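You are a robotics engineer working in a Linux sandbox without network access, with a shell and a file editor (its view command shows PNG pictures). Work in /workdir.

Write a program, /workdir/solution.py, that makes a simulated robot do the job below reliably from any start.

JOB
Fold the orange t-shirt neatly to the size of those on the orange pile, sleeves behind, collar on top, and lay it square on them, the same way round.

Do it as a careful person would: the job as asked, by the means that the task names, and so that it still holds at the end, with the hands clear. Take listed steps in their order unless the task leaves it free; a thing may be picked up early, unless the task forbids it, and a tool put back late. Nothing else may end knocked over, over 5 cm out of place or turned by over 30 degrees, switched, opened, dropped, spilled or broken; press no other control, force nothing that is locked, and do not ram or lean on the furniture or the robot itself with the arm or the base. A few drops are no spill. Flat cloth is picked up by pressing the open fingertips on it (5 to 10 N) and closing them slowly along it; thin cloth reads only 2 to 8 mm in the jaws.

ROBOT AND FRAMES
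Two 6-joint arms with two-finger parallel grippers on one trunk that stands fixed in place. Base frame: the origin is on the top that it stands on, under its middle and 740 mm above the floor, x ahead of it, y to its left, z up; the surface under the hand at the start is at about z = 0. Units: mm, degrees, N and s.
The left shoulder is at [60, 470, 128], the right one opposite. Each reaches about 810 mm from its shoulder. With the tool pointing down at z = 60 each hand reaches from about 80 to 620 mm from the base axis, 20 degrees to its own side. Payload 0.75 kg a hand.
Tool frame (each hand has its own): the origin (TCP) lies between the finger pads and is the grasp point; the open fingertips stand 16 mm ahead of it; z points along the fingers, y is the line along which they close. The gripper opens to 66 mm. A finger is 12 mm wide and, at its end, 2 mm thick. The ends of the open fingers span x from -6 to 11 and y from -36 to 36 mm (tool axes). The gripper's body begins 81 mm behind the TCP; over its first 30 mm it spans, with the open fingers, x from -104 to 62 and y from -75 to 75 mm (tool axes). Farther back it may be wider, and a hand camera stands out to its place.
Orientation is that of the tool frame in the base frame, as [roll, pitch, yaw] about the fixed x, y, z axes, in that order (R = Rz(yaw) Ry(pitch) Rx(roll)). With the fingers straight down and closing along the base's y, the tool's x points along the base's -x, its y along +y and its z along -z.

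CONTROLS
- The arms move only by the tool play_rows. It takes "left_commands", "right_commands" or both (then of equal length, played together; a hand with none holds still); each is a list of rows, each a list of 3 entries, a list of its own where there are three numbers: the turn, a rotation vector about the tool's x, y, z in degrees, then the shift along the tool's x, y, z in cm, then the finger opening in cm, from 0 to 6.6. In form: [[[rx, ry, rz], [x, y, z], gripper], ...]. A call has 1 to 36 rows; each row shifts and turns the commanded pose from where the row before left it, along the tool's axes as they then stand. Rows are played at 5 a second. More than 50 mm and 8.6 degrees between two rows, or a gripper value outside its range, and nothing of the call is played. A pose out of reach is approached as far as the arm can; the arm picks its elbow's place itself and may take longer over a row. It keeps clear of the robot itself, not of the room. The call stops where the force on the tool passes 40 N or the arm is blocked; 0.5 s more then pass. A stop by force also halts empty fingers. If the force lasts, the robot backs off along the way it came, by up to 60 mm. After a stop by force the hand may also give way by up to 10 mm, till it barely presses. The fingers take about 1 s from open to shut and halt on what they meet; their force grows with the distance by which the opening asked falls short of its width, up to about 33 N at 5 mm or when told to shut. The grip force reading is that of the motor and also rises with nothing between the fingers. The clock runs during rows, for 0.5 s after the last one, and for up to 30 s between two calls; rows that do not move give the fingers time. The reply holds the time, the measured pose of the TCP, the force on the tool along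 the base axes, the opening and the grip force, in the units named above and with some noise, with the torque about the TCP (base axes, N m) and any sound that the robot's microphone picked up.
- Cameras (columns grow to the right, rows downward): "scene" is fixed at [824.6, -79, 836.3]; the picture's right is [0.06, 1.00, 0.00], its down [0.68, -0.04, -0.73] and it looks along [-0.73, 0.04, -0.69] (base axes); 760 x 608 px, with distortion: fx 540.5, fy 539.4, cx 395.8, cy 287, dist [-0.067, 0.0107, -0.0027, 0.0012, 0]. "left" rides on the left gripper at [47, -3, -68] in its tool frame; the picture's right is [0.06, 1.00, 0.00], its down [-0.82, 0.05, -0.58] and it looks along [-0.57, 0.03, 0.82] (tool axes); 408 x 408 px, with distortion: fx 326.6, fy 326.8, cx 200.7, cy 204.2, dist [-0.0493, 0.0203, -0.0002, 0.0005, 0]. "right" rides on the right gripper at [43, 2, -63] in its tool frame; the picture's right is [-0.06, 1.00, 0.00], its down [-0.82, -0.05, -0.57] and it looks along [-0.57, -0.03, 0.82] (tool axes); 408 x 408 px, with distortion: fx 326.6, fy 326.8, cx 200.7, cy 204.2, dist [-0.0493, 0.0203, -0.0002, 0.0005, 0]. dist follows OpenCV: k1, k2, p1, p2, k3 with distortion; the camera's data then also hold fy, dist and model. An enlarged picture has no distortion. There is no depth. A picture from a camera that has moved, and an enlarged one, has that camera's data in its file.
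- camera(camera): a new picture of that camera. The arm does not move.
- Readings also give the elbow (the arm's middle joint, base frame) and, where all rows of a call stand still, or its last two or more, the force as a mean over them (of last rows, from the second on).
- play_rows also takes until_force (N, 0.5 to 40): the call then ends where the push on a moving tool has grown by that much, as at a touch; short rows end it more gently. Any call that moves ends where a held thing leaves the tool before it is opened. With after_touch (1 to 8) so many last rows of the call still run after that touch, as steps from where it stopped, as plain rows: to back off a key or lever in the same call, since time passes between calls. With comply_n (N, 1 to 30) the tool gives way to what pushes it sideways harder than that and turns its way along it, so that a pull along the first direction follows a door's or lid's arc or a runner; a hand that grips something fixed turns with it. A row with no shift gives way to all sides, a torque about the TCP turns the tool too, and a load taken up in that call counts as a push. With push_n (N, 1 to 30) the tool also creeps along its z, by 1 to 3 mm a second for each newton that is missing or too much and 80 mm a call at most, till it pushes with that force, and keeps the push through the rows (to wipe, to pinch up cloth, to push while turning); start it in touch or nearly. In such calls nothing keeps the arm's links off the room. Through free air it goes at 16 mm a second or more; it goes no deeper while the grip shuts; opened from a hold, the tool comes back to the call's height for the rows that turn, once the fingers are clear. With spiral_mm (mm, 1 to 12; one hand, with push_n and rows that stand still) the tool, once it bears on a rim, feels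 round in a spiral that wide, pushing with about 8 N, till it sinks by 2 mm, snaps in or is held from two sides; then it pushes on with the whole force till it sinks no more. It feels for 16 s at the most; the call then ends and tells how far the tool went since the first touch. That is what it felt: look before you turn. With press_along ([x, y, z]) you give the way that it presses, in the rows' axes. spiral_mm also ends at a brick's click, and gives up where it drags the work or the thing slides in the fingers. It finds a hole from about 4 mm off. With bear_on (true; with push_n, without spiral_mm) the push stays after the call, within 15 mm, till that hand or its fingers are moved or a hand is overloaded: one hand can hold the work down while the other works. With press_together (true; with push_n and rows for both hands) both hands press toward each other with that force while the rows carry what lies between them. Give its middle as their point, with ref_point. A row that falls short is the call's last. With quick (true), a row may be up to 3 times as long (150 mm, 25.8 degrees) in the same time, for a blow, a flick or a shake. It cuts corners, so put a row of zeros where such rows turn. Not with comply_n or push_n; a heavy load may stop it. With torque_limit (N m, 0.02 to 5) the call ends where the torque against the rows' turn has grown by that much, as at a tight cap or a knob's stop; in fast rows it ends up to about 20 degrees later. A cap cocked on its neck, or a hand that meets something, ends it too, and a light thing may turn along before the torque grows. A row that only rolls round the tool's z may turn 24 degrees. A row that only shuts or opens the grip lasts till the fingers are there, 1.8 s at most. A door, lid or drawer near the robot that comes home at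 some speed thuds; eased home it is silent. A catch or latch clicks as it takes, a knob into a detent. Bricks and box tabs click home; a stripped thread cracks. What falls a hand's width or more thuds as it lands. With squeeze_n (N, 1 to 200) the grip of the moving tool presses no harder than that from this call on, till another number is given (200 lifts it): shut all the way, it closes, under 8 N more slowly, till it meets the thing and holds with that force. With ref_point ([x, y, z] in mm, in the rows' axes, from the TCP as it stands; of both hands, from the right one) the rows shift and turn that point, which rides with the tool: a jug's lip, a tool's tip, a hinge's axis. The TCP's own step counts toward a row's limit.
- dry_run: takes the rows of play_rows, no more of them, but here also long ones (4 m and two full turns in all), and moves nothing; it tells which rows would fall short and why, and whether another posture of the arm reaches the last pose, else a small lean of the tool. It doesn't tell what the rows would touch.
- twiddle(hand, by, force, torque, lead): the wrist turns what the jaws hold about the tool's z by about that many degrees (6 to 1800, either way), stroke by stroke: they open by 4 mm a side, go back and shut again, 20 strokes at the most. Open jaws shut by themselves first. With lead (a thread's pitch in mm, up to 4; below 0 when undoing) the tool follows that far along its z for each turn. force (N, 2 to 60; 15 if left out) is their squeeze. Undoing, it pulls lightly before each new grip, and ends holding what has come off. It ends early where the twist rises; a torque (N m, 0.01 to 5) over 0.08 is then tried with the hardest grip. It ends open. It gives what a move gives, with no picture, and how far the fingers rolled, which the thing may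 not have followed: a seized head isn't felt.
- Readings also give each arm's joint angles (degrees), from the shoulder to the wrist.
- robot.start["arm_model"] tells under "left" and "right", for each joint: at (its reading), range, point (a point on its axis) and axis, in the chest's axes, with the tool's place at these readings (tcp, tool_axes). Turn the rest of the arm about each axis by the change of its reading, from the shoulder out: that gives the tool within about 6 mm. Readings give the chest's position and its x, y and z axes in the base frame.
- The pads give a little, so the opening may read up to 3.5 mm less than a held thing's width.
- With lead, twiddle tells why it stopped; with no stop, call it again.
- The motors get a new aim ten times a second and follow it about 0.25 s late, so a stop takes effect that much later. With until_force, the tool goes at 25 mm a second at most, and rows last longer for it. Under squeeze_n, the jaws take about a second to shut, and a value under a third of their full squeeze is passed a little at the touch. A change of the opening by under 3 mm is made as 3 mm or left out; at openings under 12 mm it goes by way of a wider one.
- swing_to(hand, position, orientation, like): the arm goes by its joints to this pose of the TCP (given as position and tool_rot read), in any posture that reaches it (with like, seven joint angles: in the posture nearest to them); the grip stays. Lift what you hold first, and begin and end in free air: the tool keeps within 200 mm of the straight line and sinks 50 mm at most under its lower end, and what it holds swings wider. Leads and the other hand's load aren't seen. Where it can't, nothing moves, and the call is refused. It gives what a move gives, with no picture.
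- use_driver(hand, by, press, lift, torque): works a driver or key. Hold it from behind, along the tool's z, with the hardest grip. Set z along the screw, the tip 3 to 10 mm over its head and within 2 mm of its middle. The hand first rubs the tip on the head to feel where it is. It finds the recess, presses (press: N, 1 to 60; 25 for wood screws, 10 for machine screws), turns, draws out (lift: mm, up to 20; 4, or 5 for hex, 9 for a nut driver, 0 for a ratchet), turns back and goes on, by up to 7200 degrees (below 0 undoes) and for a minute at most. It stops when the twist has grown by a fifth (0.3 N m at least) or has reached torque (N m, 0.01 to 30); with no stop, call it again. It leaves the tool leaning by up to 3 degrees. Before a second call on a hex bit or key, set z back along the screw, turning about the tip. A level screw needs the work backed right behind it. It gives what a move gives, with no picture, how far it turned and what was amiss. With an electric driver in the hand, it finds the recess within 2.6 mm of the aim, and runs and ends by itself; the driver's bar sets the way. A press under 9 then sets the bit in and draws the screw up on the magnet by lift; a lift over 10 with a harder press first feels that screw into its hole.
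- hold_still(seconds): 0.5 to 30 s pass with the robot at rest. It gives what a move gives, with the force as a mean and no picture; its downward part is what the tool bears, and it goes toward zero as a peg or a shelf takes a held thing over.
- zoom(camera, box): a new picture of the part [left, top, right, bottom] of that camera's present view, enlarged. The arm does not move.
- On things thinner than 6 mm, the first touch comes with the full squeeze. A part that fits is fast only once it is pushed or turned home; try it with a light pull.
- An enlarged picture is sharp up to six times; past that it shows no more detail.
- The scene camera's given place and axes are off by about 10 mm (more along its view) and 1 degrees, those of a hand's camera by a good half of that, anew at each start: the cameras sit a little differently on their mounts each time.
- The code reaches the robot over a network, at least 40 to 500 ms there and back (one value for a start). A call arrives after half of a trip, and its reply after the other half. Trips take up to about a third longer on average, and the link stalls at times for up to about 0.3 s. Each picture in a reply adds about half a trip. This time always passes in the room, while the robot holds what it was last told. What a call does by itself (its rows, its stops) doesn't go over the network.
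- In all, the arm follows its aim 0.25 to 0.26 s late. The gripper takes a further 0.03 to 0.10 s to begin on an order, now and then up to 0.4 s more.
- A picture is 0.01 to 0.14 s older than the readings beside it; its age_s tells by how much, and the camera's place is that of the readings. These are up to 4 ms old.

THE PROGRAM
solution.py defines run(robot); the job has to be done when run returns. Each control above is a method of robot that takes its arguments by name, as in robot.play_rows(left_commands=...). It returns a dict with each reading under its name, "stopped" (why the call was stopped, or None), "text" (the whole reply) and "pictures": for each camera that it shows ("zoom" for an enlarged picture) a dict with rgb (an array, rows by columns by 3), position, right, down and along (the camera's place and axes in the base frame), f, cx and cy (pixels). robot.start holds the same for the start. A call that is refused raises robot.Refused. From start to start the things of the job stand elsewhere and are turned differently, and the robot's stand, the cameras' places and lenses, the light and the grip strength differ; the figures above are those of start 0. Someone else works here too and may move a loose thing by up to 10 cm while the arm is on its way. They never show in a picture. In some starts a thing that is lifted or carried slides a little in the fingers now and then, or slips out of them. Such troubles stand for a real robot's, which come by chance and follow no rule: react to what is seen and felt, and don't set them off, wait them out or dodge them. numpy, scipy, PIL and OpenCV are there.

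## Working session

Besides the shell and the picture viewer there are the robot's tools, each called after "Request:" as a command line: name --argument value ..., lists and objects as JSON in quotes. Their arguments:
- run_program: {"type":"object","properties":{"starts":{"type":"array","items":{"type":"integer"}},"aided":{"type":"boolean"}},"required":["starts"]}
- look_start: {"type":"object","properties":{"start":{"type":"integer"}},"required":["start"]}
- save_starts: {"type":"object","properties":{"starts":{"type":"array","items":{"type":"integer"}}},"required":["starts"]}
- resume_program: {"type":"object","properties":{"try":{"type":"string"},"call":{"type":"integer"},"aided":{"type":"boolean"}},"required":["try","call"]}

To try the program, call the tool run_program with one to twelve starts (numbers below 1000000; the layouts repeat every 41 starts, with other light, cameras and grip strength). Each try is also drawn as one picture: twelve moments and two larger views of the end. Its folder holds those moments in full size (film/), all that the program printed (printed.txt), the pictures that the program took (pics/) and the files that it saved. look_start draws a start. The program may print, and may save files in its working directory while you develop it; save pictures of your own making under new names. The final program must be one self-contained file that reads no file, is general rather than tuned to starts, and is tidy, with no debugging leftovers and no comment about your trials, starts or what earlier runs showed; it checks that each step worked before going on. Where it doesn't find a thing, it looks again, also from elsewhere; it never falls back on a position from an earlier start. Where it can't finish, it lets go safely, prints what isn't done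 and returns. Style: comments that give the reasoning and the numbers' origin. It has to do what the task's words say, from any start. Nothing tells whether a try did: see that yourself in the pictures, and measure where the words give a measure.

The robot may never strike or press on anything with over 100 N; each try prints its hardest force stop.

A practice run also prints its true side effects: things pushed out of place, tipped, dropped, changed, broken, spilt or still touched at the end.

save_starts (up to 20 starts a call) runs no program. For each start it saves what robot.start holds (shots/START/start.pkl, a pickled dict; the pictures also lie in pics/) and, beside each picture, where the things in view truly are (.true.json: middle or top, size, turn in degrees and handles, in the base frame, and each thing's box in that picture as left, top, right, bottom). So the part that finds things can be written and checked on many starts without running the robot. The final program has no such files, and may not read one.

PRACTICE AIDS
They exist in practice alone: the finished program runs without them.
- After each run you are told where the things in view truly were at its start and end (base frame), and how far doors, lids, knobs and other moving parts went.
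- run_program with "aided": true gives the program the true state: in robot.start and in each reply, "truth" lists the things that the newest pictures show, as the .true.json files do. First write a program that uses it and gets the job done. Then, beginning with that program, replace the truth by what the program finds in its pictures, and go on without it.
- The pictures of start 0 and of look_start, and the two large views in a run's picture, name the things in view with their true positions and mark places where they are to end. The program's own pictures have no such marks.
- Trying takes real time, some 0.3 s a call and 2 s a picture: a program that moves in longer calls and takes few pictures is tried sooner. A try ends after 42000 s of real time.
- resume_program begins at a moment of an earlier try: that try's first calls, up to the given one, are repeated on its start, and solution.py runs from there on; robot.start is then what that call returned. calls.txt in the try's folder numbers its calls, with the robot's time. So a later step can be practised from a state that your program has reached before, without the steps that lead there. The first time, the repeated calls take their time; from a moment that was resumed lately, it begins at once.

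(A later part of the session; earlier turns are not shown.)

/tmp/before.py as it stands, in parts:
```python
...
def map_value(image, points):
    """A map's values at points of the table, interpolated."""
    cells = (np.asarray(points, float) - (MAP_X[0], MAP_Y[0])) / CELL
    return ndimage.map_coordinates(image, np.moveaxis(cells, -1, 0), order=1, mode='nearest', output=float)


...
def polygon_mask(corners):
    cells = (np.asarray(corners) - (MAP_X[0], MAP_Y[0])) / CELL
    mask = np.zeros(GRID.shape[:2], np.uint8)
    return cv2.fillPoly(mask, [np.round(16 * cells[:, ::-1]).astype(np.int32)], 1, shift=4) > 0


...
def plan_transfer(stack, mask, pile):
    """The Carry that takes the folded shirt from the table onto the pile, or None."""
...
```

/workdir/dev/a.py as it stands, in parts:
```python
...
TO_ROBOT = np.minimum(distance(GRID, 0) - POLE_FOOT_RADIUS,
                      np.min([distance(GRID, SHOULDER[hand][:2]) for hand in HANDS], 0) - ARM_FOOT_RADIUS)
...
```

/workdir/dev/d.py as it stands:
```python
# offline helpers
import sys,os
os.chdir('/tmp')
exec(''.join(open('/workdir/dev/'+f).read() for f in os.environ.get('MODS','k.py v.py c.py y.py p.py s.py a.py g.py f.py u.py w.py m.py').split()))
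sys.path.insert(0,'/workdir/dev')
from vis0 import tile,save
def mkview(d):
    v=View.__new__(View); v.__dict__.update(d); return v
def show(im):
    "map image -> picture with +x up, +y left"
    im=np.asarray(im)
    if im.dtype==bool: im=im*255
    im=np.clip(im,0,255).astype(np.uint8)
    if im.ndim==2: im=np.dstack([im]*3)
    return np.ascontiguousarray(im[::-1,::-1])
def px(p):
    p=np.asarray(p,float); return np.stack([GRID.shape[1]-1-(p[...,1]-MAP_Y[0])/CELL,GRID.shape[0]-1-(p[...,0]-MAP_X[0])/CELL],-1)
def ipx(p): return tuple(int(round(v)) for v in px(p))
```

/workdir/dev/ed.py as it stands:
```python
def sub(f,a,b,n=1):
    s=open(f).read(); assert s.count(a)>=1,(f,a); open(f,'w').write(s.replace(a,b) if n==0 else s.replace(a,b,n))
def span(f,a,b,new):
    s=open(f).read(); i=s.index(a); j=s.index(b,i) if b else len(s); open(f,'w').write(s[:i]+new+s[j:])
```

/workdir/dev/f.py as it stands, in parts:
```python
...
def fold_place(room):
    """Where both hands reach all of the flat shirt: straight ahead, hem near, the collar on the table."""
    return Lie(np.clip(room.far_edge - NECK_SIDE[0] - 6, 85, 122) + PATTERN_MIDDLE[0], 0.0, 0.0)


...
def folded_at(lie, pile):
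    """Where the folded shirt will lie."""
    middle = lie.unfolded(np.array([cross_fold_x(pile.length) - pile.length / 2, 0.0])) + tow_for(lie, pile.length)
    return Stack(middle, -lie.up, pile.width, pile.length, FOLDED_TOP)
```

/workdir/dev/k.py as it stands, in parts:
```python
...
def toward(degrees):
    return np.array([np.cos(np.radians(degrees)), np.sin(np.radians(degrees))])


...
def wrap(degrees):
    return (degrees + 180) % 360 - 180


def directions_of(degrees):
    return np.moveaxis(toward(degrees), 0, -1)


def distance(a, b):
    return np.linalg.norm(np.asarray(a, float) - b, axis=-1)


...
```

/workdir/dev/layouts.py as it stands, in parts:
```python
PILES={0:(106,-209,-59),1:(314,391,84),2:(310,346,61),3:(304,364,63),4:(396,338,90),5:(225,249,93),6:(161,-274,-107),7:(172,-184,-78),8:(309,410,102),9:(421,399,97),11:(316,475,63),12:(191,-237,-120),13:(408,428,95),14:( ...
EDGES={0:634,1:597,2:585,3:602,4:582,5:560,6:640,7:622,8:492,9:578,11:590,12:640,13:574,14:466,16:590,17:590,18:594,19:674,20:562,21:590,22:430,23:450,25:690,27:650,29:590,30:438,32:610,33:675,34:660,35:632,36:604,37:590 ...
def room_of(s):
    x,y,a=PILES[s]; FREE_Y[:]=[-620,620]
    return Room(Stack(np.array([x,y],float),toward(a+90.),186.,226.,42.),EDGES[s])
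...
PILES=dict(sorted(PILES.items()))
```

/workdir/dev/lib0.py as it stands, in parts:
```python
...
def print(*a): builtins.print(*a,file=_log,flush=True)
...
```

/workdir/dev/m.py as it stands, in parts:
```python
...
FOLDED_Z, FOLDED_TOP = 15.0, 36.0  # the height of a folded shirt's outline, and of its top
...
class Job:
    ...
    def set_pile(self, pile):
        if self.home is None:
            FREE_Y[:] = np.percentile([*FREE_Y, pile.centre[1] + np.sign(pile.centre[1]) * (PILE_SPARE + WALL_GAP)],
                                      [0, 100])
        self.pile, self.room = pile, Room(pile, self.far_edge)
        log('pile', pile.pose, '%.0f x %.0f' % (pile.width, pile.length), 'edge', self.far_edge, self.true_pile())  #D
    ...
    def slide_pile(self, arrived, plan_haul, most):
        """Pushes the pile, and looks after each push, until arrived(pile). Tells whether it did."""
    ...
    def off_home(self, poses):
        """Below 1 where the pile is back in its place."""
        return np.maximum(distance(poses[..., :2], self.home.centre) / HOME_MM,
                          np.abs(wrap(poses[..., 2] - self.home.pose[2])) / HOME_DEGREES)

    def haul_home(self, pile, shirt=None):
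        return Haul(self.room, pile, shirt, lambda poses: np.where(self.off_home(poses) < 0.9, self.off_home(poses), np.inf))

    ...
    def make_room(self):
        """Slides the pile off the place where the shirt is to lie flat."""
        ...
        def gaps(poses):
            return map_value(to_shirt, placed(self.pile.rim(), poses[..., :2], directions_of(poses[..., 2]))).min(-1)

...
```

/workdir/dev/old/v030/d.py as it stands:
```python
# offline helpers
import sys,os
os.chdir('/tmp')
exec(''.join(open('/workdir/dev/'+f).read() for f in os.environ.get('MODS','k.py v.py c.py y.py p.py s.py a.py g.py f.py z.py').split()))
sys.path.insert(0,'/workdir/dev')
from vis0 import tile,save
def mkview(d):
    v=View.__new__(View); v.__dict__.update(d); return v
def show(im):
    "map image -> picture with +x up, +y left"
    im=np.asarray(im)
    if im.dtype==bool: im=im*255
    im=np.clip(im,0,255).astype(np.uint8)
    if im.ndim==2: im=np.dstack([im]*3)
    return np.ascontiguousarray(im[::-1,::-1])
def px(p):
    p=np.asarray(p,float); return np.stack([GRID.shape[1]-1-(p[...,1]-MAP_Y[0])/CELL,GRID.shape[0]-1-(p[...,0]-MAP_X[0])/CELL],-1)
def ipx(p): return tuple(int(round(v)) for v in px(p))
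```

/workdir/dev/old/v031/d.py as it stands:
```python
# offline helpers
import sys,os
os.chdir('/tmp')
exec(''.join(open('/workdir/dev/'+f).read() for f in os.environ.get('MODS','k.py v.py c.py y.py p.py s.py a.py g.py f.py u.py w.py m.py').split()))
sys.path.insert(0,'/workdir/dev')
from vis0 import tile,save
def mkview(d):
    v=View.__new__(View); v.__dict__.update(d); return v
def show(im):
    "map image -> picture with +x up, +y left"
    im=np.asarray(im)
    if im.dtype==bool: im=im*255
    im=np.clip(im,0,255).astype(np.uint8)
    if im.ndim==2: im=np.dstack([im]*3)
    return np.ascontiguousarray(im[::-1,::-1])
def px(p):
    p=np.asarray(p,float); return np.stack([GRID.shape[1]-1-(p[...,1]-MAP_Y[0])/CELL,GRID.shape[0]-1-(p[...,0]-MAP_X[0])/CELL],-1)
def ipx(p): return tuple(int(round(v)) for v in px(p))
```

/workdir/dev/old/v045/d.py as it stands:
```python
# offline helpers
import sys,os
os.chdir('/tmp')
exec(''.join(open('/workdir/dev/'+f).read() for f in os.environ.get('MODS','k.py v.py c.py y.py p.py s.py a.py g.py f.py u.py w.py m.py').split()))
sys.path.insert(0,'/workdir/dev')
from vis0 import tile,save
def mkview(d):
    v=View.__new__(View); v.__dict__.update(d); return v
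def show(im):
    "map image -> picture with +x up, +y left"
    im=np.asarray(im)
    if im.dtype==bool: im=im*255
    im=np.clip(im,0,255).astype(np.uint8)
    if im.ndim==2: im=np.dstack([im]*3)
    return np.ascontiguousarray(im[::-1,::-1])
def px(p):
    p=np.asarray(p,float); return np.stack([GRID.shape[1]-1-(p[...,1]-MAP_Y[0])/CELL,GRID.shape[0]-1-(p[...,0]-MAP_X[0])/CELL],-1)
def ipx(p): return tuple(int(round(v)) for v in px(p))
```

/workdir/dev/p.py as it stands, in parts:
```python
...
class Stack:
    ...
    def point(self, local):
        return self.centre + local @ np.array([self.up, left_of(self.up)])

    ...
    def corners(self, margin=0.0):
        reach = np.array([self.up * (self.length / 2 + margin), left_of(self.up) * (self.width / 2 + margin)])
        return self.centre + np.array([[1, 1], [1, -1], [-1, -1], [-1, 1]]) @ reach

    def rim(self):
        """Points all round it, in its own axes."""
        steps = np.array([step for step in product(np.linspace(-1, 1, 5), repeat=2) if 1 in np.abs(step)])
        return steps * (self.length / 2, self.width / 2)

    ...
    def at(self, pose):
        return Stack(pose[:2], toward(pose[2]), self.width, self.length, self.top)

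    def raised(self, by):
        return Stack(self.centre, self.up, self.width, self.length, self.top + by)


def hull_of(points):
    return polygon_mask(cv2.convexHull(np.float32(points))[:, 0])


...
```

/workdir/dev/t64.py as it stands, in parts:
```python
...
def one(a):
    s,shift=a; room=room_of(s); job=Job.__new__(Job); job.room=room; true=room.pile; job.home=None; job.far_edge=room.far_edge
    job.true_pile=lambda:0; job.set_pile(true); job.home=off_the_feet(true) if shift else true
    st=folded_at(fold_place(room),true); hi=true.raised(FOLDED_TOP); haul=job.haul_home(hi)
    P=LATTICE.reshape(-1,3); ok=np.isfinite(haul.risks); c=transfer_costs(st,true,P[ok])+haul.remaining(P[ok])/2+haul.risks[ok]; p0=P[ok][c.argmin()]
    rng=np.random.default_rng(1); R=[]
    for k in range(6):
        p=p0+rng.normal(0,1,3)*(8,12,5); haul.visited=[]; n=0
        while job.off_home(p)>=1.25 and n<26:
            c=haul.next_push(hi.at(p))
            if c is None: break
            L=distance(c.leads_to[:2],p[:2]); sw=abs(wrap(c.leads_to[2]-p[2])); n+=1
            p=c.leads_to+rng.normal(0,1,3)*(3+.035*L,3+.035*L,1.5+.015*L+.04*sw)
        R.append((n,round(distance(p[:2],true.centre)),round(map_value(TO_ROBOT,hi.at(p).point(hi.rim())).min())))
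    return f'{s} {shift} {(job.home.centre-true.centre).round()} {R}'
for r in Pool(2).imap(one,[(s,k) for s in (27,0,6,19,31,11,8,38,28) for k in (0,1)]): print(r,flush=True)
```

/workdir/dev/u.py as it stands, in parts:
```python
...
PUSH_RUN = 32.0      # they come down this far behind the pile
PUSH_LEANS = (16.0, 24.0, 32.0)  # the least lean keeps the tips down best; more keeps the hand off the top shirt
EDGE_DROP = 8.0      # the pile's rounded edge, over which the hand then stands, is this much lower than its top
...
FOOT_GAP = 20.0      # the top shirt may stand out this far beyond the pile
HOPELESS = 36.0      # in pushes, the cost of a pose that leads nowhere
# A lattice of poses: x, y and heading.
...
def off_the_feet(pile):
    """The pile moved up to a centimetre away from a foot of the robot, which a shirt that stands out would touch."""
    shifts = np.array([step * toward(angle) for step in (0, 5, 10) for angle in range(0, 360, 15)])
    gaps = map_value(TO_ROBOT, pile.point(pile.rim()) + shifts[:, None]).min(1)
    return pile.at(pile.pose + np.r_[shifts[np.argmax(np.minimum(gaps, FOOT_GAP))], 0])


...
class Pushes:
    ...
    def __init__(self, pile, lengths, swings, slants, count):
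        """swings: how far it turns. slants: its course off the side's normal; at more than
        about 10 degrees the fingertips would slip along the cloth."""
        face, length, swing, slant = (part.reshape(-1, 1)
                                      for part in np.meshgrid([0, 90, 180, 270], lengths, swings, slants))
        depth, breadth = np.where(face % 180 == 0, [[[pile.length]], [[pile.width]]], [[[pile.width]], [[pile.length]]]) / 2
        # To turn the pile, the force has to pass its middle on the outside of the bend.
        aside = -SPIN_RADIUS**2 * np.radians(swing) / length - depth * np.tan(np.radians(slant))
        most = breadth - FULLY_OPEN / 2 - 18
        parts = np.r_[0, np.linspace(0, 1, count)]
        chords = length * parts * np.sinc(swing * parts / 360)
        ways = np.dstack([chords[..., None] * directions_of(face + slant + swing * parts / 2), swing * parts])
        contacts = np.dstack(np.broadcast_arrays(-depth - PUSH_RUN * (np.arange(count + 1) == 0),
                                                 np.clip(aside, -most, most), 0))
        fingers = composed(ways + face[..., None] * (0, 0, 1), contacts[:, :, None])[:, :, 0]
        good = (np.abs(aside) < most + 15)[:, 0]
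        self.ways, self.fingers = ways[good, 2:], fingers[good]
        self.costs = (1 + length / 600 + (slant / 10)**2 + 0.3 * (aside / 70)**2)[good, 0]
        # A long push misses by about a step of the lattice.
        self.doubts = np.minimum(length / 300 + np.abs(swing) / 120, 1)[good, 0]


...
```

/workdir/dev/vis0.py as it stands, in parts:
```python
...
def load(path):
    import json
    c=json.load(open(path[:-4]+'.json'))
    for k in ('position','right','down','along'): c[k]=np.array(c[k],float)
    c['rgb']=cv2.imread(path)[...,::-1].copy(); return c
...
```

```bash
cd /workdir/dev; (python pushes.py 045; python pushes.py 042; python pushes.py 048 2>/dev/null; python pushes.py 049 2>/dev/null) | grep "err along" | grep -v BLOCK | python -c "
import sys,re,numpy as np
R=np.array([[float(re.search(p,l)[1]) for p in (r'L\s*(\d+)',r'sw\s*(-?\d+)',r'along\s*(-?\d+)')] for l in sys.stdin])
for a,b in ((0,45),(45,90),(90,150),(150,300)):
    k=(R[:,0]>a)&(R[:,0]<=b)&(abs(R[:,1])<30); print(a,b,k.sum(),np.median(R[k,2]),R[k,2].std().round(1))
"
cat > /tmp/e.py <<'EOF'
from ed import *
sub('u.py','''        good = (np.abs(aside) < most + 15)[:, 0]
''','''        ways[..., :2] += OVERRUN * directions_of(fingers[..., 2])
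        good = (np.abs(aside) < most + 15)[:, 0]
''',1)
sub('u.py','''PUSH_LEANS = ''','''OVERRUN = 7.0        # the pile ends this much ahead of where the fingertips' way alone would take it
PUSH_LEANS = ''',1)
sub('u.py','''for step in (0, 5, 10) for''','''for step in (0, GIVE_WAY) for''',1)
sub('u.py','''The pile moved up to a centimetre away from a foot of the robot, which a shirt that stands out would touch.''','''The pile moved a little away from a foot of the robot, which a shirt that stands out might touch.''',1)
sub('u.py','''HOPELESS = 36.0 ''','''GIVE_WAY = 5.0       # a pile that lay nearer than that to a foot is put back this much farther off
HOPELESS = 36.0 ''',1)
sub('t64.py',"s,shift=a;","global OVERRUN; s,shift,OVERRUN=a;",1)
sub('t64.py',"p=c.leads_to+rng","p=c.leads_to+np.r_[(7.5-OVERRUN)*toward(next(iter(c.ways.values()))[-1,3]),0]+rng",1)
sub('t64.py',"range(6)","range(25)",1)
sub('t64.py',"return f'{s} {shift} {(job.home.centre-true.centre).round()} {R}'","R=np.array(R); return f'{s} shift {shift} over {OVERRUN}: pushes {R[:,0].mean():.1f} max {R[:,0].max()}  dist {R[:,1].mean():.0f} max {R[:,1].max()}  gap {R[:,2].mean():.0f} min {R[:,2].min()}'",1)
sub('t64.py',"[(s,k) for s in (27,0,6,19,31,11,8,38,28) for k in (0,1)]","[(s,*k) for s in (27,0,6,19,31,11,8,38,5,26,22) for k in ((0,0.),(0,7.),(1,7.))]",1)
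EOF
PYTHONPATH=. python /tmp/e.py; time timeout 560 python t64.py
```

```text
0 45 55 7.0 3.7
45 90 60 8.0 4.2
90 150 30 8.0 3.2
150 300 35 8.0 3.3
27 shift 0 over 0.0: pushes 4.4 max 7  dist 10 max 22  gap 10 min -3
27 shift 0 over 7.0: pushes 4.1 max 5  dist 12 max 21  gap 15 min 7
27 shift 1 over 7.0: pushes 4.0 max 5  dist 15 max 29  gap 16 min 7
0 shift 0 over 0.0: pushes 3.7 max 6  dist 11 max 20  gap 11 min -5
0 shift 0 over 7.0: pushes 3.6 max 5  dist 14 max 22  gap 15 min 2
0 shift 1 over 7.0: pushes 3.6 max 5  dist 13 max 26  gap 14 min 3
6 shift 0 over 0.0: pushes 4.4 max 7  dist 13 max 25  gap 11 min 1
6 shift 0 over 7.0: pushes 4.1 max 6  dist 13 max 24  gap 17 min 8
6 shift 1 over 7.0: pushes 4.0 max 5  dist 17 max 28  gap 22 min 12
19 shift 0 over 0.0: pushes 3.5 max 6  dist 11 max 25  gap 18 min 7
19 shift 0 over 7.0: pushes 3.4 max 5  dist 12 max 20  gap 22 min 7
19 shift 1 over 7.0: pushes 3.4 max 5  dist 13 max 24  gap 23 min 7
31 shift 0 over 0.0: pushes 2.2 max 5  dist 10 max 21  gap -3 min -18
31 shift 0 over 7.0: pushes 2.2 max 3  dist 16 max 45  gap 5 min -13
31 shift 1 over 7.0: pushes 2.6 max 5  dist 19 max 26  gap 12 min -2
11 shift 0 over 0.0: pushes 2.8 max 4  dist 15 max 25  gap 10 min -7
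11 shift 0 over 7.0: pushes 3.3 max 5  dist 16 max 25  gap 12 min 0
11 shift 1 over 7.0: pushes 3.3 max 5  dist 19 max 29  gap 14 min -13
8 shift 0 over 0.0: pushes 2.2 max 4  dist 11 max 23  gap 8 min -6
8 shift 0 over 7.0: pushes 2.1 max 3  dist 13 max 23  gap 8 min -7
8 shift 1 over 7.0: pushes 2.1 max 3  dist 14 max 21  gap 10 min -10
38 shift 0 over 0.0: pushes 3.8 max 5  dist 12 max 25  gap 19 min 9
38 shift 0 over 7.0: pushes 4.1 max 6  dist 13 max 24  gap 27 min 14
38 shift 1 over 7.0: pushes 4.1 max 5  dist 13 max 27  gap 27 min 19
5 shift 0 over 0.0: pushes 1.3 max 4  dist 14 max 24  gap 27 min 7
5 shift 0 over 7.0: pushes 1.2 max 2  dist 12 max 24  gap 28 min 11
5 shift 1 over 7.0: pushes 1.2 max 2  dist 12 max 24  gap 28 min 11
26 shift 0 over 0.0: pushes 3.3 max 5  dist 12 max 23  gap 48 min 24
26 shift 0 over 7.0: pushes 3.2 max 5  dist 12 max 23  gap 50 min 38
26 shift 1 over 7.0: pushes 3.2 max 5  dist 12 max 23  gap 50 min 38
22 shift 0 over 0.0: pushes 2.4 max 5  dist 15 max 24  gap 97 min 81
22 shift 0 over 7.0: pushes 2.3 max 4  dist 12 max 21  gap 94 min 83
22 shift 1 over 7.0: pushes 2.3 max 4  dist 12 max 21  gap 94 min 83
real	1m1.953s
user	2m1.800s
sys	0m0.563s
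```

```bash
cd /workdir/dev; ls ../shots | tr '\n' ' '; ls ../shots/3 ../shots/3/pics; cat ../shots/3/pics/*scene.true.json | head -c 900; echo; cat lay.py | head -20
```

```text
0 1 10 11 12 13 14 15 16 17 18 19 2 20 21 22 23 24 25 26 27 28 29 3 30 31 32 33 34 35 36 37 38 39 4 47 5 6 7 8 9 ../shots/3:
pics
start.pkl

../shots/3/pics:
000_left.json
000_left.png
000_left.true.json
000_right.json
000_right.png
000_right.true.json
000_scene.json
000_scene.png
000_scene.true.json
{"time_s": 0.0, "things": [{"name": "orange t-shirt", "centre": [371.0, -69.0, 28.0], "corners": [[273.0, 11.0, 7.0], [339.0, -163.0, 38.0], [437.0, -169.0, 13.0], [418.0, 33.0, 11.0]], "top_z": 73.0, "own_corners": [[427.0, -104.0, 2.0], [424.0, -12.0, 2.0], [403.0, 23.0, 1.0], [390.0, -160.0, 1.0]], "lies_open": 0.21, "neck": [282.0, -21.0, 2.0], "box": [209, 393, 414, 562]}, {"name": "folded orange t-shirt", "centre": [304.0, 364.0, 31.0], "size": [189.0, 229.0, 21.0], "yaw": 63.0, "tilt": 0, "foot_top_z": [21.0, 42.0]}, {"name": "folded orange t-shirt", "centre": [310.0, 366.0, 10.0], "size": [189.0, 229.0, 21.0], "yaw": 61.0, "tilt": 0, "foot_top_z": [-2.0, 22.0]}]}
exec(open('/workdir/dev/d.py').read())
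import json,glob
out={}
for s in range(41):
    try: S=pickle.load(open(f'/workdir/shots/{s}/start.pkl','rb'))
    except Exception as e: continue
    class F: start=S
    arms=Arms(F); rd={h:arms.read_joints(h) for h in HANDS}
    vs=[View(S['pictures'][c],c,rd) for c in CAMERAS]
    e=TableMap(vs,z=0.0).far_edge()
    T=[]
    for f in glob.glob(f'/workdir/shots/{s}/pics/*.true.json'):
        j=json.load(open(f)); T+= j if isinstance(j,list) else j.get('things',j.get('truth',[]))
    if s==0: print(T[:3])
    out[s]=(e,T)
    print(s,e,[(t.get('name'),t.get('middle') or t.get('top')) for t in T][:3])
pickle.dump(out,open('/workdir/dev/lay.pkl','wb'))
```

```bash
cd /workdir/dev; cat > t65.py <<'EOF'
# whole pushing sequence, simulated with noise
exec(open('/workdir/dev/d.py').read()); exec(open('/workdir/dev/layouts.py').read())
from multiprocessing import Pool
import json,glob
log=lambda *a:None
def one(a):
    global OVERRUN,GIVE_WAY,push
    s,GIVE_WAY,OVERRUN=a; R=[]; rng=np.random.default_rng(s)
    T=[t for f in glob.glob(f'/workdir/shots/{s}/pics/*.true.json') for t in json.load(open(f))['things'] if 'neck' in t]
    if not T: return f'{s} none'
    for k in range(int(sys.argv[1])):
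        true=room_of(s).pile; job=Job.__new__(Job); job.home=None; job.far_edge=EDGES[s]; job.arms=None
        job.true_pile=lambda:0; job.set_pile(true); job.mask=hull_of(np.array(T[0]['corners'])[:,:2]); st={'n':0}
        def push(arms,c):
            p=job.pile.pose; L=distance(c.leads_to[:2],p[:2]); sw=abs(wrap(c.leads_to[2]-p[2])); st['n']+=1
            st['p']=c.leads_to+np.r_[(7.5-OVERRUN)*toward(next(iter(c.ways.values()))[-1,3]),0]+rng.normal(0,1,3)*(3+.03*L,3+.03*L,1.5+.015*L+.05*sw)
        job.measure_pile=lambda e:job.set_pile(e.at(st['p']))
        job.make_room(); n0=st['n']; stack=folded_at(fold_place(job.room),true); stack.centre=stack.centre+rng.normal(0,8,2); mask=polygon_mask(stack.corners())
        ok=job.slide_pile(lambda pile:pile.gaps(pile.pose,stack)>12 and plan_transfer(stack,mask,pile),partial(job.haul_to,stack),most=14); n1=st['n']
        job.mask=None; job.set_pile(job.pile.raised(FOLDED_TOP))
        if job.home:
            job.home=off_the_feet(job.home); job.slide_pile(lambda pile:job.off_home(pile.pose)<1.25,lambda:job.haul_home(job.pile),most=26)
        R.append((n0,n1-n0,st['n']-n1,distance(job.pile.centre,true.centre),map_value(TO_ROBOT,job.pile.point(job.pile.rim())).min(),not ok,job.home is not None and job.off_home(job.pile.pose)>1.25))
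    R=np.array(R,float); return f'{s} over {OVERRUN:.0f}: pushes {R[:,:3].mean(0).round(1)} max {R[:,:3].max(0)} dist {R[:,3].mean():.0f} max {R[:,3].max():.0f} gap min {R[:,4].min():.0f} fails {R[:,5:].sum(0)}'
for r in Pool(2).imap(one,[(s,*k) for s in (map(int,sys.argv[2:]) if sys.argv[2:] else PILES) if s!=24 for k in ((0,0.),(5.,7.))]): print(r,flush=True)
EOF
time timeout 1500 python t65.py 3
```

```text
< truncated: earlier output is in /tmp/bash_jobs.1000/187d9206843b/stdout >
ls [0. 0.]
1 over 0: pushes [0.  2.  2.7] max [0. 2. 4.] dist 11 max 16 gap min 21 fails [0. 0.]
1 over 7: pushes [0.  2.  2.3] max [0. 2. 3.] dist 15 max 18 gap min 26 fails [0. 0.]
2 over 0: pushes [1.  1.7 2. ] max [1. 2. 3.] dist 17 max 22 gap min 31 fails [0. 0.]
2 over 7: pushes [1.  1.7 1.7] max [1. 2. 2.] dist 17 max 23 gap min 44 fails [0. 0.]
3 over 0: pushes [1. 2. 2.] max [1. 2. 2.] dist 17 max 23 gap min 23 fails [0. 0.]
3 over 7: pushes [3.3 1.  2. ] max [4. 1. 2.] dist 15 max 18 gap min 27 fails [0. 0.]
4 over 0: pushes [1. 1. 1.] max [1. 1. 1.] dist 10 max 13 gap min 95 fails [0. 0.]
4 over 7: pushes [1. 1. 1.] max [1. 1. 1.] dist 10 max 15 gap min 95 fails [0. 0.]
5 over 0: pushes [2.  1.  1.3] max [2. 1. 2.] dist 16 max 25 gap min 18 fails [0. 0.]
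5 over 7: pushes [2.  1.3 1.7] max [2. 2. 3.] dist 13 max 20 gap min 26 fails [0. 0.]
6 over 0: pushes [3.  1.7 3.7] max [4. 3. 4.] dist 16 max 24 gap min -4 fails [0. 0.]
6 over 7: pushes [2.  2.3 3. ] max [4. 3. 4.] dist 20 max 28 gap min 17 fails [0. 0.]
7 over 0: pushes [3.3 1.  4.3] max [4. 1. 5.] dist 19 max 23 gap min 40 fails [0. 0.]
7 over 7: pushes [3.7 1.  4.7] max [4. 1. 5.] dist 7 max 12 gap min 44 fails [0. 0.]
8 over 0: pushes [0. 2. 2.] max [0. 2. 2.] dist 10 max 14 gap min 3 fails [0. 0.]
8 over 7: pushes [0. 2. 2.] max [0. 2. 2.] dist 13 max 15 gap min 4 fails [0. 0.]
9 over 0: pushes [0.  1.  1.7] max [0. 1. 2.] dist 17 max 19 gap min 95 fails [0. 0.]
9 over 7: pushes [0. 1. 2.] max [0. 1. 2.] dist 12 max 16 gap min 114 fails [0. 0.]
10 over 0: pushes [0. 1. 1.] max [0. 1. 1.] dist 14 max 17 gap min 32 fails [0. 0.]
10 over 7: pushes [0.  1.  1.7] max [0. 1. 2.] dist 12 max 15 gap min 23 fails [0. 0.]
11 over 0: pushes [0. 0. 0.] max [0. 0. 0.] dist 0 max 0 gap min -4 fails [3. 0.]
11 over 7: pushes [0. 0. 0.] max [0. 0. 0.] dist 0 max 0 gap min -4 fails [3. 0.]
12 over 0: pushes [2.3 1.7 3. ] max [3. 3. 3.] dist 14 max 15 gap min 58 fails [0. 0.]
12 over 7: pushes [3.7 1.  3.7] max [4. 1. 4.] dist 11 max 12 gap min 47 fails [0. 0.]
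13 over 0: pushes [0.  2.7 2.3] max [0. 3. 3.] dist 12 max 20 gap min 81 fails [0. 0.]
13 over 7: pushes [0.  3.  2.3] max [0. 3. 3.] dist 13 max 17 gap min 87 fails [0. 0.]
14 over 0: pushes [2.  1.  3.7] max [2. 1. 4.] dist 12 max 17 gap min 46 fails [0. 0.]
14 over 7: pushes [2.  1.  2.7] max [2. 1. 3.] dist 12 max 15 gap min 44 fails [0. 0.]
15 over 0: pushes [0. 0. 0.] max [0. 0. 0.] dist 0 max 0 gap min 72 fails [3. 0.]
15 over 7: pushes [0. 0. 0.] max [0. 0. 0.] dist 0 max 0 gap min 72 fails [3. 0.]
16 over 0: pushes [1. 1. 1.] max [1. 1. 1.] dist 9 max 14 gap min 99 fails [0. 0.]
16 over 7: pushes [1. 1. 1.] max [1. 1. 1.] dist 10 max 15 gap min 98 fails [0. 0.]
17 over 0: pushes [1.3 1.  2. ] max [2. 1. 2.] dist 12 max 24 gap min 47 fails [0. 0.]
17 over 7: pushes [1.7 1.  1.7] max [2. 1. 2.] dist 17 max 24 gap min 41 fails [0. 0.]
18 over 0: pushes [0. 4. 2.] max [0. 5. 2.] dist 15 max 16 gap min 46 fails [0. 0.]
18 over 7: pushes [0.  3.3 2. ] max [0. 4. 3.] dist 14 max 22 gap min 42 fails [0. 0.]
19 over 0: pushes [4. 1. 5.] max [4. 1. 5.] dist 18 max 23 gap min 18 fails [0. 0.]
19 over 7: pushes [4.  1.  4.3] max [4. 1. 5.] dist 16 max 25 gap min 22 fails [0. 0.]
20 over 0: pushes [0. 0. 0.] max [0. 0. 0.] dist 0 max 0 gap min 18 fails [3. 0.]
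20 over 7: pushes [0. 0. 0.] max [0. 0. 0.] dist 0 max 0 gap min 18 fails [3. 0.]
21 over 0: pushes [0. 0. 0.] max [0. 0. 0.] dist 0 max 0 gap min 82 fails [3. 0.]
21 over 7: pushes [0. 0. 0.] max [0. 0. 0.] dist 0 max 0 gap min 82 fails [3. 0.]
22 over 0: pushes [2.  1.3 2.7] max [2. 2. 3.] dist 13 max 21 gap min 69 fails [0. 0.]
22 over 7: pushes [2.  1.3 2.7] max [2. 2. 3.] dist 13 max 20 gap min 74 fails [0. 0.]
23 over 0: pushes [2. 1. 2.] max [2. 1. 2.] dist 16 max 20 gap min 44 fails [0. 0.]
23 over 7: pushes [2. 1. 2.] max [2. 1. 2.] dist 10 max 12 gap min 50 fails [0. 0.]
25 over 0: pushes [3.3 1.  3. ] max [4. 1. 3.] dist 14 max 21 gap min 38 fails [0. 0.]
Still running in the background as job /tmp/bash_jobs.1000/187d9206843b (pid 10616).
```

```bash
cd /workdir/dev; kill -- -$(cat /tmp/bash_jobs.1000/187d9206843b/pid); sed -i 's/    s,GIVE_WAY,OVERRUN=a;/    push_reach.cache_clear(); s,GIVE_WAY,OVERRUN=a;/' t65.py; grep -n -A1 "@cache" k.py v.py c.py y.py p.py s.py a.py g.py f.py u.py w.py | grep def; time timeout 570 python t65.py 3 11 15 20 21 25 26 27 28 29 30 31 32 33 34 35 36 37 38 39 0
```

```text
u.py-50-def push_reach(hand, top):
11 over 0: pushes [0.  2.  2.3] max [0. 2. 3.] dist 11 max 16 gap min 4 fails [0. 0.]
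11 over 7: pushes [0.  2.  2.3] max [0. 2. 3.] dist 18 max 22 gap min 13 fails [0. 0.]
15 over 0: pushes [0. 1. 1.] max [0. 1. 1.] dist 9 max 12 gap min 70 fails [0. 0.]
15 over 7: pushes [0. 1. 1.] max [0. 1. 1.] dist 9 max 19 gap min 69 fails [0. 0.]
20 over 0: pushes [0. 2. 2.] max [0. 2. 2.] dist 14 max 20 gap min 16 fails [0. 0.]
20 over 7: pushes [0.  2.  2.7] max [0. 2. 3.] dist 14 max 23 gap min 21 fails [0. 0.]
21 over 0: pushes [0. 1. 1.] max [0. 1. 1.] dist 10 max 18 gap min 75 fails [0. 0.]
21 over 7: pushes [0. 1. 1.] max [0. 1. 1.] dist 9 max 11 gap min 73 fails [0. 0.]
25 over 0: pushes [3.3 1.  3. ] max [4. 1. 3.] dist 14 max 21 gap min 38 fails [0. 0.]
25 over 7: pushes [3.3 1.  3. ] max [4. 1. 3.] dist 8 max 10 gap min 50 fails [0. 0.]
26 over 0: pushes [3.7 1.  4.3] max [5. 1. 5.] dist 14 max 20 gap min 32 fails [0. 0.]
26 over 7: pushes [3.3 1.  3.7] max [4. 1. 4.] dist 7 max 9 gap min 48 fails [0. 0.]
27 over 0: pushes [4.  1.  3.7] max [4. 1. 4.] dist 12 max 18 gap min -0 fails [0. 0.]
27 over 7: pushes [4. 1. 4.] max [4. 1. 4.] dist 11 max 15 gap min 13 fails [0. 0.]
28 over 0: pushes [0.  1.3 1.3] max [0. 2. 2.] dist 7 max 9 gap min 7 fails [0. 0.]
28 over 7: pushes [0.  1.3 1.3] max [0. 2. 2.] dist 12 max 17 gap min 7 fails [0. 0.]
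29 over 0: pushes [0. 1. 1.] max [0. 1. 1.] dist 19 max 25 gap min 100 fails [0. 0.]
29 over 7: pushes [0. 1. 1.] max [0. 1. 1.] dist 17 max 25 gap min 100 fails [0. 0.]
30 over 0: pushes [2.  1.  2.7] max [2. 1. 3.] dist 11 max 17 gap min 44 fails [0. 0.]
30 over 7: pushes [2.  1.  2.7] max [2. 1. 3.] dist 15 max 22 gap min 45 fails [0. 0.]
31 over 0: pushes [0. 1. 2.] max [0. 1. 2.] dist 18 max 20 gap min -1 fails [0. 0.]
31 over 7: pushes [0.  1.  2.3] max [0. 1. 3.] dist 21 max 25 gap min 16 fails [0. 0.]
real	9m30.014s
user	0m0.450s
sys	0m0.068s
```

```bash
cd /workdir/dev; pkill -f t65.py; sed -i 's/range(25)/range(150)/; s/for s in (27,0,6,19,31,11,8,38,5,26,22) for k in ((0,0.),(0,7.),(1,7.))/for s in (31,11,8,27,28) for k in ((0,0.),(1,7.))/; s/min {R\[:,2\].min()}/min {R[:,2].min()} near {(R[:,2]<-10).sum()} far {(R[:,1]>32).sum()}/' t64.py; timeout 200 python t64.py; sed -i 's/for k in ((0,0.),(5.,7.))/for k in ((5.,7.),)/' t65.py; timeout 360 python t65.py 3 32 33 34 35 36 37 38 39 0
```

```text
31 shift 0 over 0.0: pushes 2.2 max 7  dist 14 max 25  gap 3 min -19 near 13 far 0
31 shift 1 over 7.0: pushes 2.6 max 7  dist 19 max 29  gap 12 min -16 near 1 far 0
11 shift 0 over 0.0: pushes 2.3 max 6  dist 13 max 25  gap 8 min -14 near 1 far 0
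11 shift 1 over 7.0: pushes 2.3 max 5  dist 17 max 29  gap 18 min -3 near 0 far 0
8 shift 0 over 0.0: pushes 1.8 max 6  dist 15 max 25  gap 16 min -6 near 0 far 0
8 shift 1 over 7.0: pushes 1.7 max 5  dist 17 max 30  gap 18 min -12 near 1 far 0
27 shift 0 over 0.0: pushes 4.2 max 7  dist 12 max 24  gap 11 min -7 near 0 far 0
27 shift 1 over 7.0: pushes 4.1 max 6  dist 16 max 29  gap 19 min 3 near 0 far 0
28 shift 0 over 0.0: pushes 2.1 max 4  dist 11 max 25  gap 23 min 2 near 0 far 0
28 shift 1 over 7.0: pushes 2.1 max 5  dist 17 max 30  gap 29 min 2 near 0 far 0
32 over 7: pushes [1. 2. 2.] max [1. 2. 2.] dist 6 max 8 gap min 44 fails [0. 0.]
33 over 7: pushes [3.7 1.  4.3] max [5. 1. 5.] dist 11 max 14 gap min 42 fails [0. 0.]
34 over 7: pushes [2.3 1.7 3.7] max [3. 3. 4.] dist 14 max 19 gap min 41 fails [0. 0.]
35 over 7: pushes [4.3 1.  3.7] max [5. 1. 4.] dist 17 max 24 gap min 77 fails [0. 0.]
36 over 7: pushes [0. 1. 1.] max [0. 1. 1.] dist 11 max 12 gap min 110 fails [0. 0.]
37 over 7: pushes [1.  1.3 1.3] max [1. 2. 2.] dist 9 max 12 gap min 39 fails [0. 0.]
38 over 7: pushes [1.  2.7 4.3] max [1. 3. 5.] dist 17 max 23 gap min 29 fails [0. 0.]
39 over 7: pushes [4.  1.  4.7] max [4. 1. 5.] dist 13 max 16 gap min 57 fails [0. 0.]
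0 over 7: pushes [4.3 1.3 4.3] max [5. 2. 5.] dist 17 max 19 gap min 16 fails [0. 0.]
```

```bash
cd /workdir/dev; pkill -f t65.py; ./strip.sh; diff old/v049/solution.py ../solution.py; mkdir -p old/v050; cp k.py v.py c.py y.py p.py s.py a.py g.py f.py u.py w.py m.py ../solution.py old/v050/
ps aux --sort=-%cpu | head -4
```

```text
2516 ../solution.py
unused globals {'CUFF_LOW', 'ARMPIT', 'run'}
attrs never read set() methods never used set()
self attrs never set set()
longest 125 0
[]
1745a1746
> OVERRUN = 7.0        # the pile ends this much ahead of where the fingertips' way alone would take it
1748a1750,1751
> FOOT_GAP = 20.0      # the top shirt may stand out this far beyond the pile
> GIVE_WAY = 5.0       # a pile that lay nearer than that to a foot is put back this much farther off
1770a1774,1780
> def off_the_feet(pile):
>     """The pile moved a little away from a foot of the robot, which a shirt that stands out might touch."""
>     shifts = np.array([step * toward(angle) for step in (0, GIVE_WAY) for angle in range(0, 360, 15)])
>     gaps = map_value(TO_ROBOT, pile.point(pile.rim()) + shifts[:, None]).min(1)
>     return pile.at(pile.pose + np.r_[shifts[np.argmax(np.minimum(gaps, FOOT_GAP))], 0])
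> 
> 
1800a1811
>         ways[..., :2] += OVERRUN * directions_of(fingers[..., 2])
2198a2210
>         self.home = off_the_feet(self.home)
USER       PID %CPU %MEM    VSZ   RSS TTY      STAT START   TIME COMMAND
root     10278  0.4  0.0      0     0 ?        I    05:49   0:07 [kdamond.0]
root         1  0.2  0.3  66168 13820 ?        S<Ll Jan03   4:01 /process_api --firecracker-init --addr 0.0.0.0:2024 --max-ws-buffer-size 32768 --block-local-connections --log-vsock-port 5002 --control-vsock-port 5001 --listen-vsock-port 2024 --tcp-readiness-only --auth-required
```

Request:
run_program --starts '[283,284,285,286,287,288,289,290,291,292,293,314]'

```text
start 283: the program ran to its end; ended at 757 s after 327 calls; force stops 0; side effects: none; picture: runs/053_start283/film.png
truly, at the start (base frame, mm): orange t-shirt middle [392.0, -113.0, 28.0], its own corners (two of the hem, then the upper outer ends) [[451.0, -141.0, 2.0], [439.0, -51.0, 2.0], [413.0, -18.0, 1.0], [421.0, -202.0, 1.0]], the middle of its top edge [297.0, -75.0, 2.0], 20% lying open; folded orange t-shirt middle [332.0, 338.0, 31.0], turned 87.0 degrees; folded orange t-shirt middle [333.0, 350.0, 10.0], turned 85.0 degrees
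truly, at the end (base frame, mm): orange t-shirt middle [344.0, 339.0, 56.0], its own corners (two of the hem, then the upper outer ends) [[256.0, 333.0, 50.0], [289.0, 367.0, 61.0], [299.0, 396.0, 58.0], [336.0, 261.0, 47.0]], the middle of its top edge [238.0, 330.0, 43.0], 26% lying open; folded orange t-shirt middle [335.0, 343.0, 31.0], turned 86.0 degrees; folded orange t-shirt middle [335.0, 347.0, 10.0], turned 84.0 degrees

start 284: the program ran to its end; ended at 3494 s after 1357 calls; force stops 0; side effects: none; picture: runs/053_start284/film.png
truly, at the start (base frame, mm): orange t-shirt middle [102.0, 139.0, 28.0], its own corners (two of the hem, then the upper outer ends) [[40.0, 159.0, 2.0], [65.0, 71.0, 2.0], [94.0, 42.0, 1.0], [62.0, 223.0, 1.0]], the middle of its top edge [201.0, 114.0, 2.0], 20% lying open; folded orange t-shirt middle [177.0, -272.0, 31.0], turned -119.0 degrees; folded orange t-shirt middle [170.0, -274.0, 10.0], turned -121.0 degrees
truly, at the end (base frame, mm): orange t-shirt middle [167.0, -260.0, 57.0], its own corners (two of the hem, then the upper outer ends) [[265.0, -270.0, 49.0], [213.0, -333.0, 53.0], [162.0, -331.0, 48.0], [215.0, -281.0, 58.0]], the middle of its top edge [254.0, -325.0, 43.0], 26% lying open; folded orange t-shirt middle [187.0, -259.0, 31.0], turned -121.0 degrees; folded orange t-shirt middle [186.0, -260.0, 10.0], turned -121.0 degrees

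start 285: the program ran to its end; ended at 1184 s after 518 calls; force stops 1, the hardest at 46 N; side effects: none; picture: runs/053_start285/film.png
truly, at the start (base frame, mm): orange t-shirt middle [136.0, 228.0, 28.0], its own corners (two of the hem, then the upper outer ends) [[79.0, 259.0, 2.0], [87.0, 168.0, 2.0], [111.0, 135.0, 1.0], [111.0, 318.0, 1.0]], the middle of its top edge [229.0, 187.0, 2.0], 20% lying open; folded orange t-shirt middle [222.0, -189.0, 31.0], turned -73.0 degrees; folded orange t-shirt middle [225.0, -193.0, 10.0], turned -76.0 degrees
truly, at the end (base frame, mm): orange t-shirt middle [206.0, -192.0, 56.0], its own corners (two of the hem, then the upper outer ends) [[257.0, -111.0, 59.0], [288.0, -217.0, 50.0], [235.0, -248.0, 53.0], [185.0, -122.0, 49.0]], the middle of its top edge [306.0, -164.0, 44.0], 26% lying open; folded orange t-shirt middle [220.0, -190.0, 31.0], turned -72.0 degrees; folded orange t-shirt middle [226.0, -185.0, 10.0], turned -73.0 degrees

start 286: the program ran to its end; ended at 665 s after 300 calls; force stops 0; side effects: none; picture: runs/053_start286/film.png
truly, at the start (base frame, mm): orange t-shirt middle [368.0, 59.0, 28.0], its own corners (two of the hem, then the upper outer ends) [[419.0, 19.0, 2.0], [425.0, 110.0, 2.0], [407.0, 147.0, 1.0], [378.0, -34.0, 1.0]], the middle of its top edge [283.0, 115.0, 2.0], 20% lying open; folded orange t-shirt middle [349.0, 374.0, 31.0], turned 105.0 degrees; folded orange t-shirt middle [347.0, 376.0, 10.0], turned 103.0 degrees
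truly, at the end (base frame, mm): orange t-shirt middle [362.0, 369.0, 57.0], its own corners (two of the hem, then the upper outer ends) [[284.0, 336.0, 49.0], [297.0, 368.0, 47.0], [316.0, 411.0, 60.0], [358.0, 307.0, 51.0]], the middle of its top edge [263.0, 339.0, 43.0], 25% lying open; folded orange t-shirt middle [354.0, 370.0, 31.0], turned 100.0 degrees; folded orange t-shirt middle [351.0, 367.0, 10.0], turned 98.0 degrees

start 287: the program ran to its end; ended at 1484 s after 697 calls; force stops 0; side effects: none; picture: runs/053_start287/film.png
truly, at the start (base frame, mm): orange t-shirt middle [172.0, 59.0, 28.0], its own corners (two of the hem, then the upper outer ends) [[111.0, 81.0, 2.0], [133.0, -8.0, 2.0], [161.0, -37.0, 1.0], [134.0, 144.0, 1.0]], the middle of its top edge [270.0, 31.0, 2.0], 20% lying open; folded orange t-shirt middle [106.0, -209.0, 31.0], turned -59.0 degrees; folded orange t-shirt middle [108.0, -220.0, 10.0], turned -62.0 degrees
truly, at the end (base frame, mm): orange t-shirt middle [101.0, -218.0, 56.0], its own corners (two of the hem, then the upper outer ends) [[138.0, -135.0, 50.0], [213.0, -243.0, 44.0], [158.0, -241.0, 59.0], [66.0, -139.0, 52.0]], the middle of its top edge [183.0, -144.0, 43.0], 27% lying open; folded orange t-shirt middle [109.0, -204.0, 31.0], turned -49.0 degrees; folded orange t-shirt middle [111.0, -206.0, 10.0], turned -50.0 degrees

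start 288: the program ran to its end; ended at 765 s after 319 calls; force stops 0; side effects: none; picture: runs/053_start288/film.png
truly, at the start (base frame, mm): orange t-shirt middle [427.0, 47.0, 28.0], its own corners (two of the hem, then the upper outer ends) [[492.0, 49.0, 2.0], [438.0, 124.0, 2.0], [401.0, 140.0, 1.0], [494.0, -18.0, 1.0]], the middle of its top edge [325.0, 36.0, 2.0], 21% lying open; folded orange t-shirt middle [314.0, 391.0, 31.0], turned 84.0 degrees; folded orange t-shirt middle [316.0, 404.0, 10.0], turned 81.0 degrees
truly, at the end (base frame, mm): orange t-shirt middle [350.0, 390.0, 58.0], its own corners (two of the hem, then the upper outer ends) [[256.0, 371.0, 46.0], [284.0, 456.0, 53.0], [327.0, 470.0, 52.0], [353.0, 322.0, 56.0]], the middle of its top edge [251.0, 383.0, 43.0], 24% lying open; folded orange t-shirt middle [337.0, 389.0, 31.0], turned 84.0 degrees; folded orange t-shirt middle [334.0, 397.0, 10.0], turned 83.0 degrees

start 289: the program ran to its end; ended at 659 s after 319 calls; force stops 0; side effects: none; picture: runs/053_start289/film.png
truly, at the start (base frame, mm): orange t-shirt middle [366.0, -32.0, 28.0], its own corners (two of the hem, then the upper outer ends) [[424.0, -61.0, 2.0], [413.0, 30.0, 2.0], [388.0, 62.0, 1.0], [393.0, -121.0, 1.0]], the middle of its top edge [272.0, 7.0, 2.0], 20% lying open; folded orange t-shirt middle [310.0, 346.0, 31.0], turned 61.0 degrees; folded orange t-shirt middle [317.0, 348.0, 10.0], turned 59.0 degrees
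truly, at the end (base frame, mm): orange t-shirt middle [338.0, 344.0, 57.0], its own corners (two of the hem, then the upper outer ends) [[256.0, 365.0, 50.0], [311.0, 430.0, 61.0], [352.0, 405.0, 57.0], [296.0, 298.0, 55.0]], the middle of its top edge [249.0, 392.0, 43.0], 24% lying open; folded orange t-shirt middle [327.0, 346.0, 31.0], turned 63.0 degrees; folded orange t-shirt middle [331.0, 344.0, 10.0], turned 63.0 degrees

start 290: the program ran to its end; ended at 723 s after 351 calls; force stops 0; side effects: none; picture: runs/053_start290/film.png
truly, at the start (base frame, mm): orange t-shirt middle [371.0, -69.0, 28.0], its own corners (two of the hem, then the upper outer ends) [[427.0, -104.0, 2.0], [424.0, -12.0, 2.0], [403.0, 23.0, 1.0], [390.0, -160.0, 1.0]], the middle of its top edge [282.0, -21.0, 2.0], 21% lying open; folded orange t-shirt middle [304.0, 364.0, 31.0], turned 63.0 degrees; folded orange t-shirt middle [311.0, 366.0, 10.0], turned 61.0 degrees
truly, at the end (base frame, mm): orange t-shirt middle [323.0, 363.0, 56.0], its own corners (two of the hem, then the upper outer ends) [[224.0, 354.0, 45.0], [300.0, 408.0, 58.0], [313.0, 426.0, 60.0], [280.0, 320.0, 62.0]], the middle of its top edge [229.0, 418.0, 43.0], 26% lying open; folded orange t-shirt middle [315.0, 365.0, 31.0], turned 64.0 degrees; folded orange t-shirt middle [312.0, 365.0, 10.0], turned 62.0 degrees

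start 291: the program ran to its end; ended at 1354 s after 614 calls; force stops 0; side effects: none; picture: runs/053_start291/film.png
truly, at the start (base frame, mm): orange t-shirt middle [400.0, 46.0, 28.0], its own corners (two of the hem, then the upper outer ends) [[465.0, 37.0, 2.0], [425.0, 120.0, 2.0], [391.0, 142.0, 1.0], [455.0, -29.0, 1.0]], the middle of its top edge [299.0, 53.0, 2.0], 20% lying open; folded orange t-shirt middle [396.0, 337.0, 31.0], turned 90.0 degrees; folded orange t-shirt middle [397.0, 346.0, 10.0], turned 88.0 degrees
truly, at the end (base frame, mm): orange t-shirt middle [414.0, 348.0, 56.0], its own corners (two of the hem, then the upper outer ends) [[330.0, 313.0, 53.0], [338.0, 370.0, 51.0], [402.0, 382.0, 60.0], [391.0, 288.0, 59.0]], the middle of its top edge [307.0, 339.0, 43.0], 26% lying open; folded orange t-shirt middle [402.0, 342.0, 31.0], turned 90.0 degrees; folded orange t-shirt middle [397.0, 344.0, 10.0], turned 89.0 degrees

start 292: the program ran to its end; ended at 816 s after 384 calls; force stops 0; side effects: none; picture: runs/053_start292/film.png
truly, at the start (base frame, mm): orange t-shirt middle [332.0, -153.0, 28.0], its own corners (two of the hem, then the upper outer ends) [[397.0, -155.0, 2.0], [348.0, -78.0, 2.0], [312.0, -59.0, 1.0], [395.0, -222.0, 1.0]], the middle of its top edge [230.0, -158.0, 2.0], 21% lying open; folded orange t-shirt middle [225.0, 249.0, 31.0], turned 93.0 degrees; folded orange t-shirt middle [224.0, 256.0, 10.0], turned 90.0 degrees
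truly, at the end (base frame, mm): orange t-shirt middle [232.0, 232.0, 57.0], its own corners (two of the hem, then the upper outer ends) [[164.0, 215.0, 50.0], [160.0, 249.0, 45.0], [204.0, 263.0, 59.0], [217.0, 168.0, 59.0]], the middle of its top edge [124.0, 215.0, 43.0], 25% lying open; folded orange t-shirt middle [220.0, 240.0, 31.0], turned 91.0 degrees; folded orange t-shirt middle [213.0, 239.0, 10.0], turned 92.0 degrees

start 293: the program ran to its end; ended at 863 s after 423 calls; force stops 0; side effects: none; picture: runs/053_start293/film.png
truly, at the start (base frame, mm): orange t-shirt middle [91.0, 171.0, 28.0], its own corners (two of the hem, then the upper outer ends) [[38.0, 210.0, 2.0], [35.0, 118.0, 2.0], [54.0, 82.0, 1.0], [78.0, 264.0, 1.0]], the middle of its top edge [178.0, 118.0, 2.0], 21% lying open; folded orange t-shirt middle [161.0, -274.0, 31.0], turned -107.0 degrees; folded orange t-shirt middle [157.0, -281.0, 10.0], turned -110.0 degrees
truly, at the end (base frame, mm): orange t-shirt middle [149.0, -261.0, 55.0], its own corners (two of the hem, then the upper outer ends) [[248.0, -253.0, 56.0], [180.0, -348.0, 43.0], [170.0, -332.0, 70.0], [189.0, -187.0, 53.0]], the middle of its top edge [256.0, -284.0, 43.0], 28% lying open; folded orange t-shirt middle [165.0, -258.0, 31.0], turned -107.0 degrees; folded orange t-shirt middle [165.0, -261.0, 10.0], turned -111.0 degrees

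start 314: the program ran to its end; ended at 1161 s after 501 calls; force stops 0; side effects: none; picture: runs/053_start314/film.png
truly, at the start (base frame, mm): orange t-shirt middle [168.0, 185.0, 28.0], its own corners (two of the hem, then the upper outer ends) [[112.0, 219.0, 2.0], [115.0, 127.0, 2.0], [137.0, 93.0, 1.0], [148.0, 276.0, 1.0]], the middle of its top edge [258.0, 138.0, 2.0], 20% lying open; folded orange t-shirt middle [215.0, -248.0, 31.0], turned -78.0 degrees; folded orange t-shirt middle [217.0, -250.0, 10.0], turned -81.0 degrees
truly, at the end (base frame, mm): orange t-shirt middle [197.0, -255.0, 55.0], its own corners (two of the hem, then the upper outer ends) [[264.0, -244.0, 53.0], [264.0, -325.0, 57.0], [205.0, -319.0, 57.0], [228.0, -178.0, 43.0]], the middle of its top edge [305.0, -262.0, 43.0], 26% lying open; folded orange t-shirt middle [208.0, -249.0, 31.0], turned -85.0 degrees; folded orange t-shirt middle [221.0, -244.0, 10.0], turned -87.0 degrees
```

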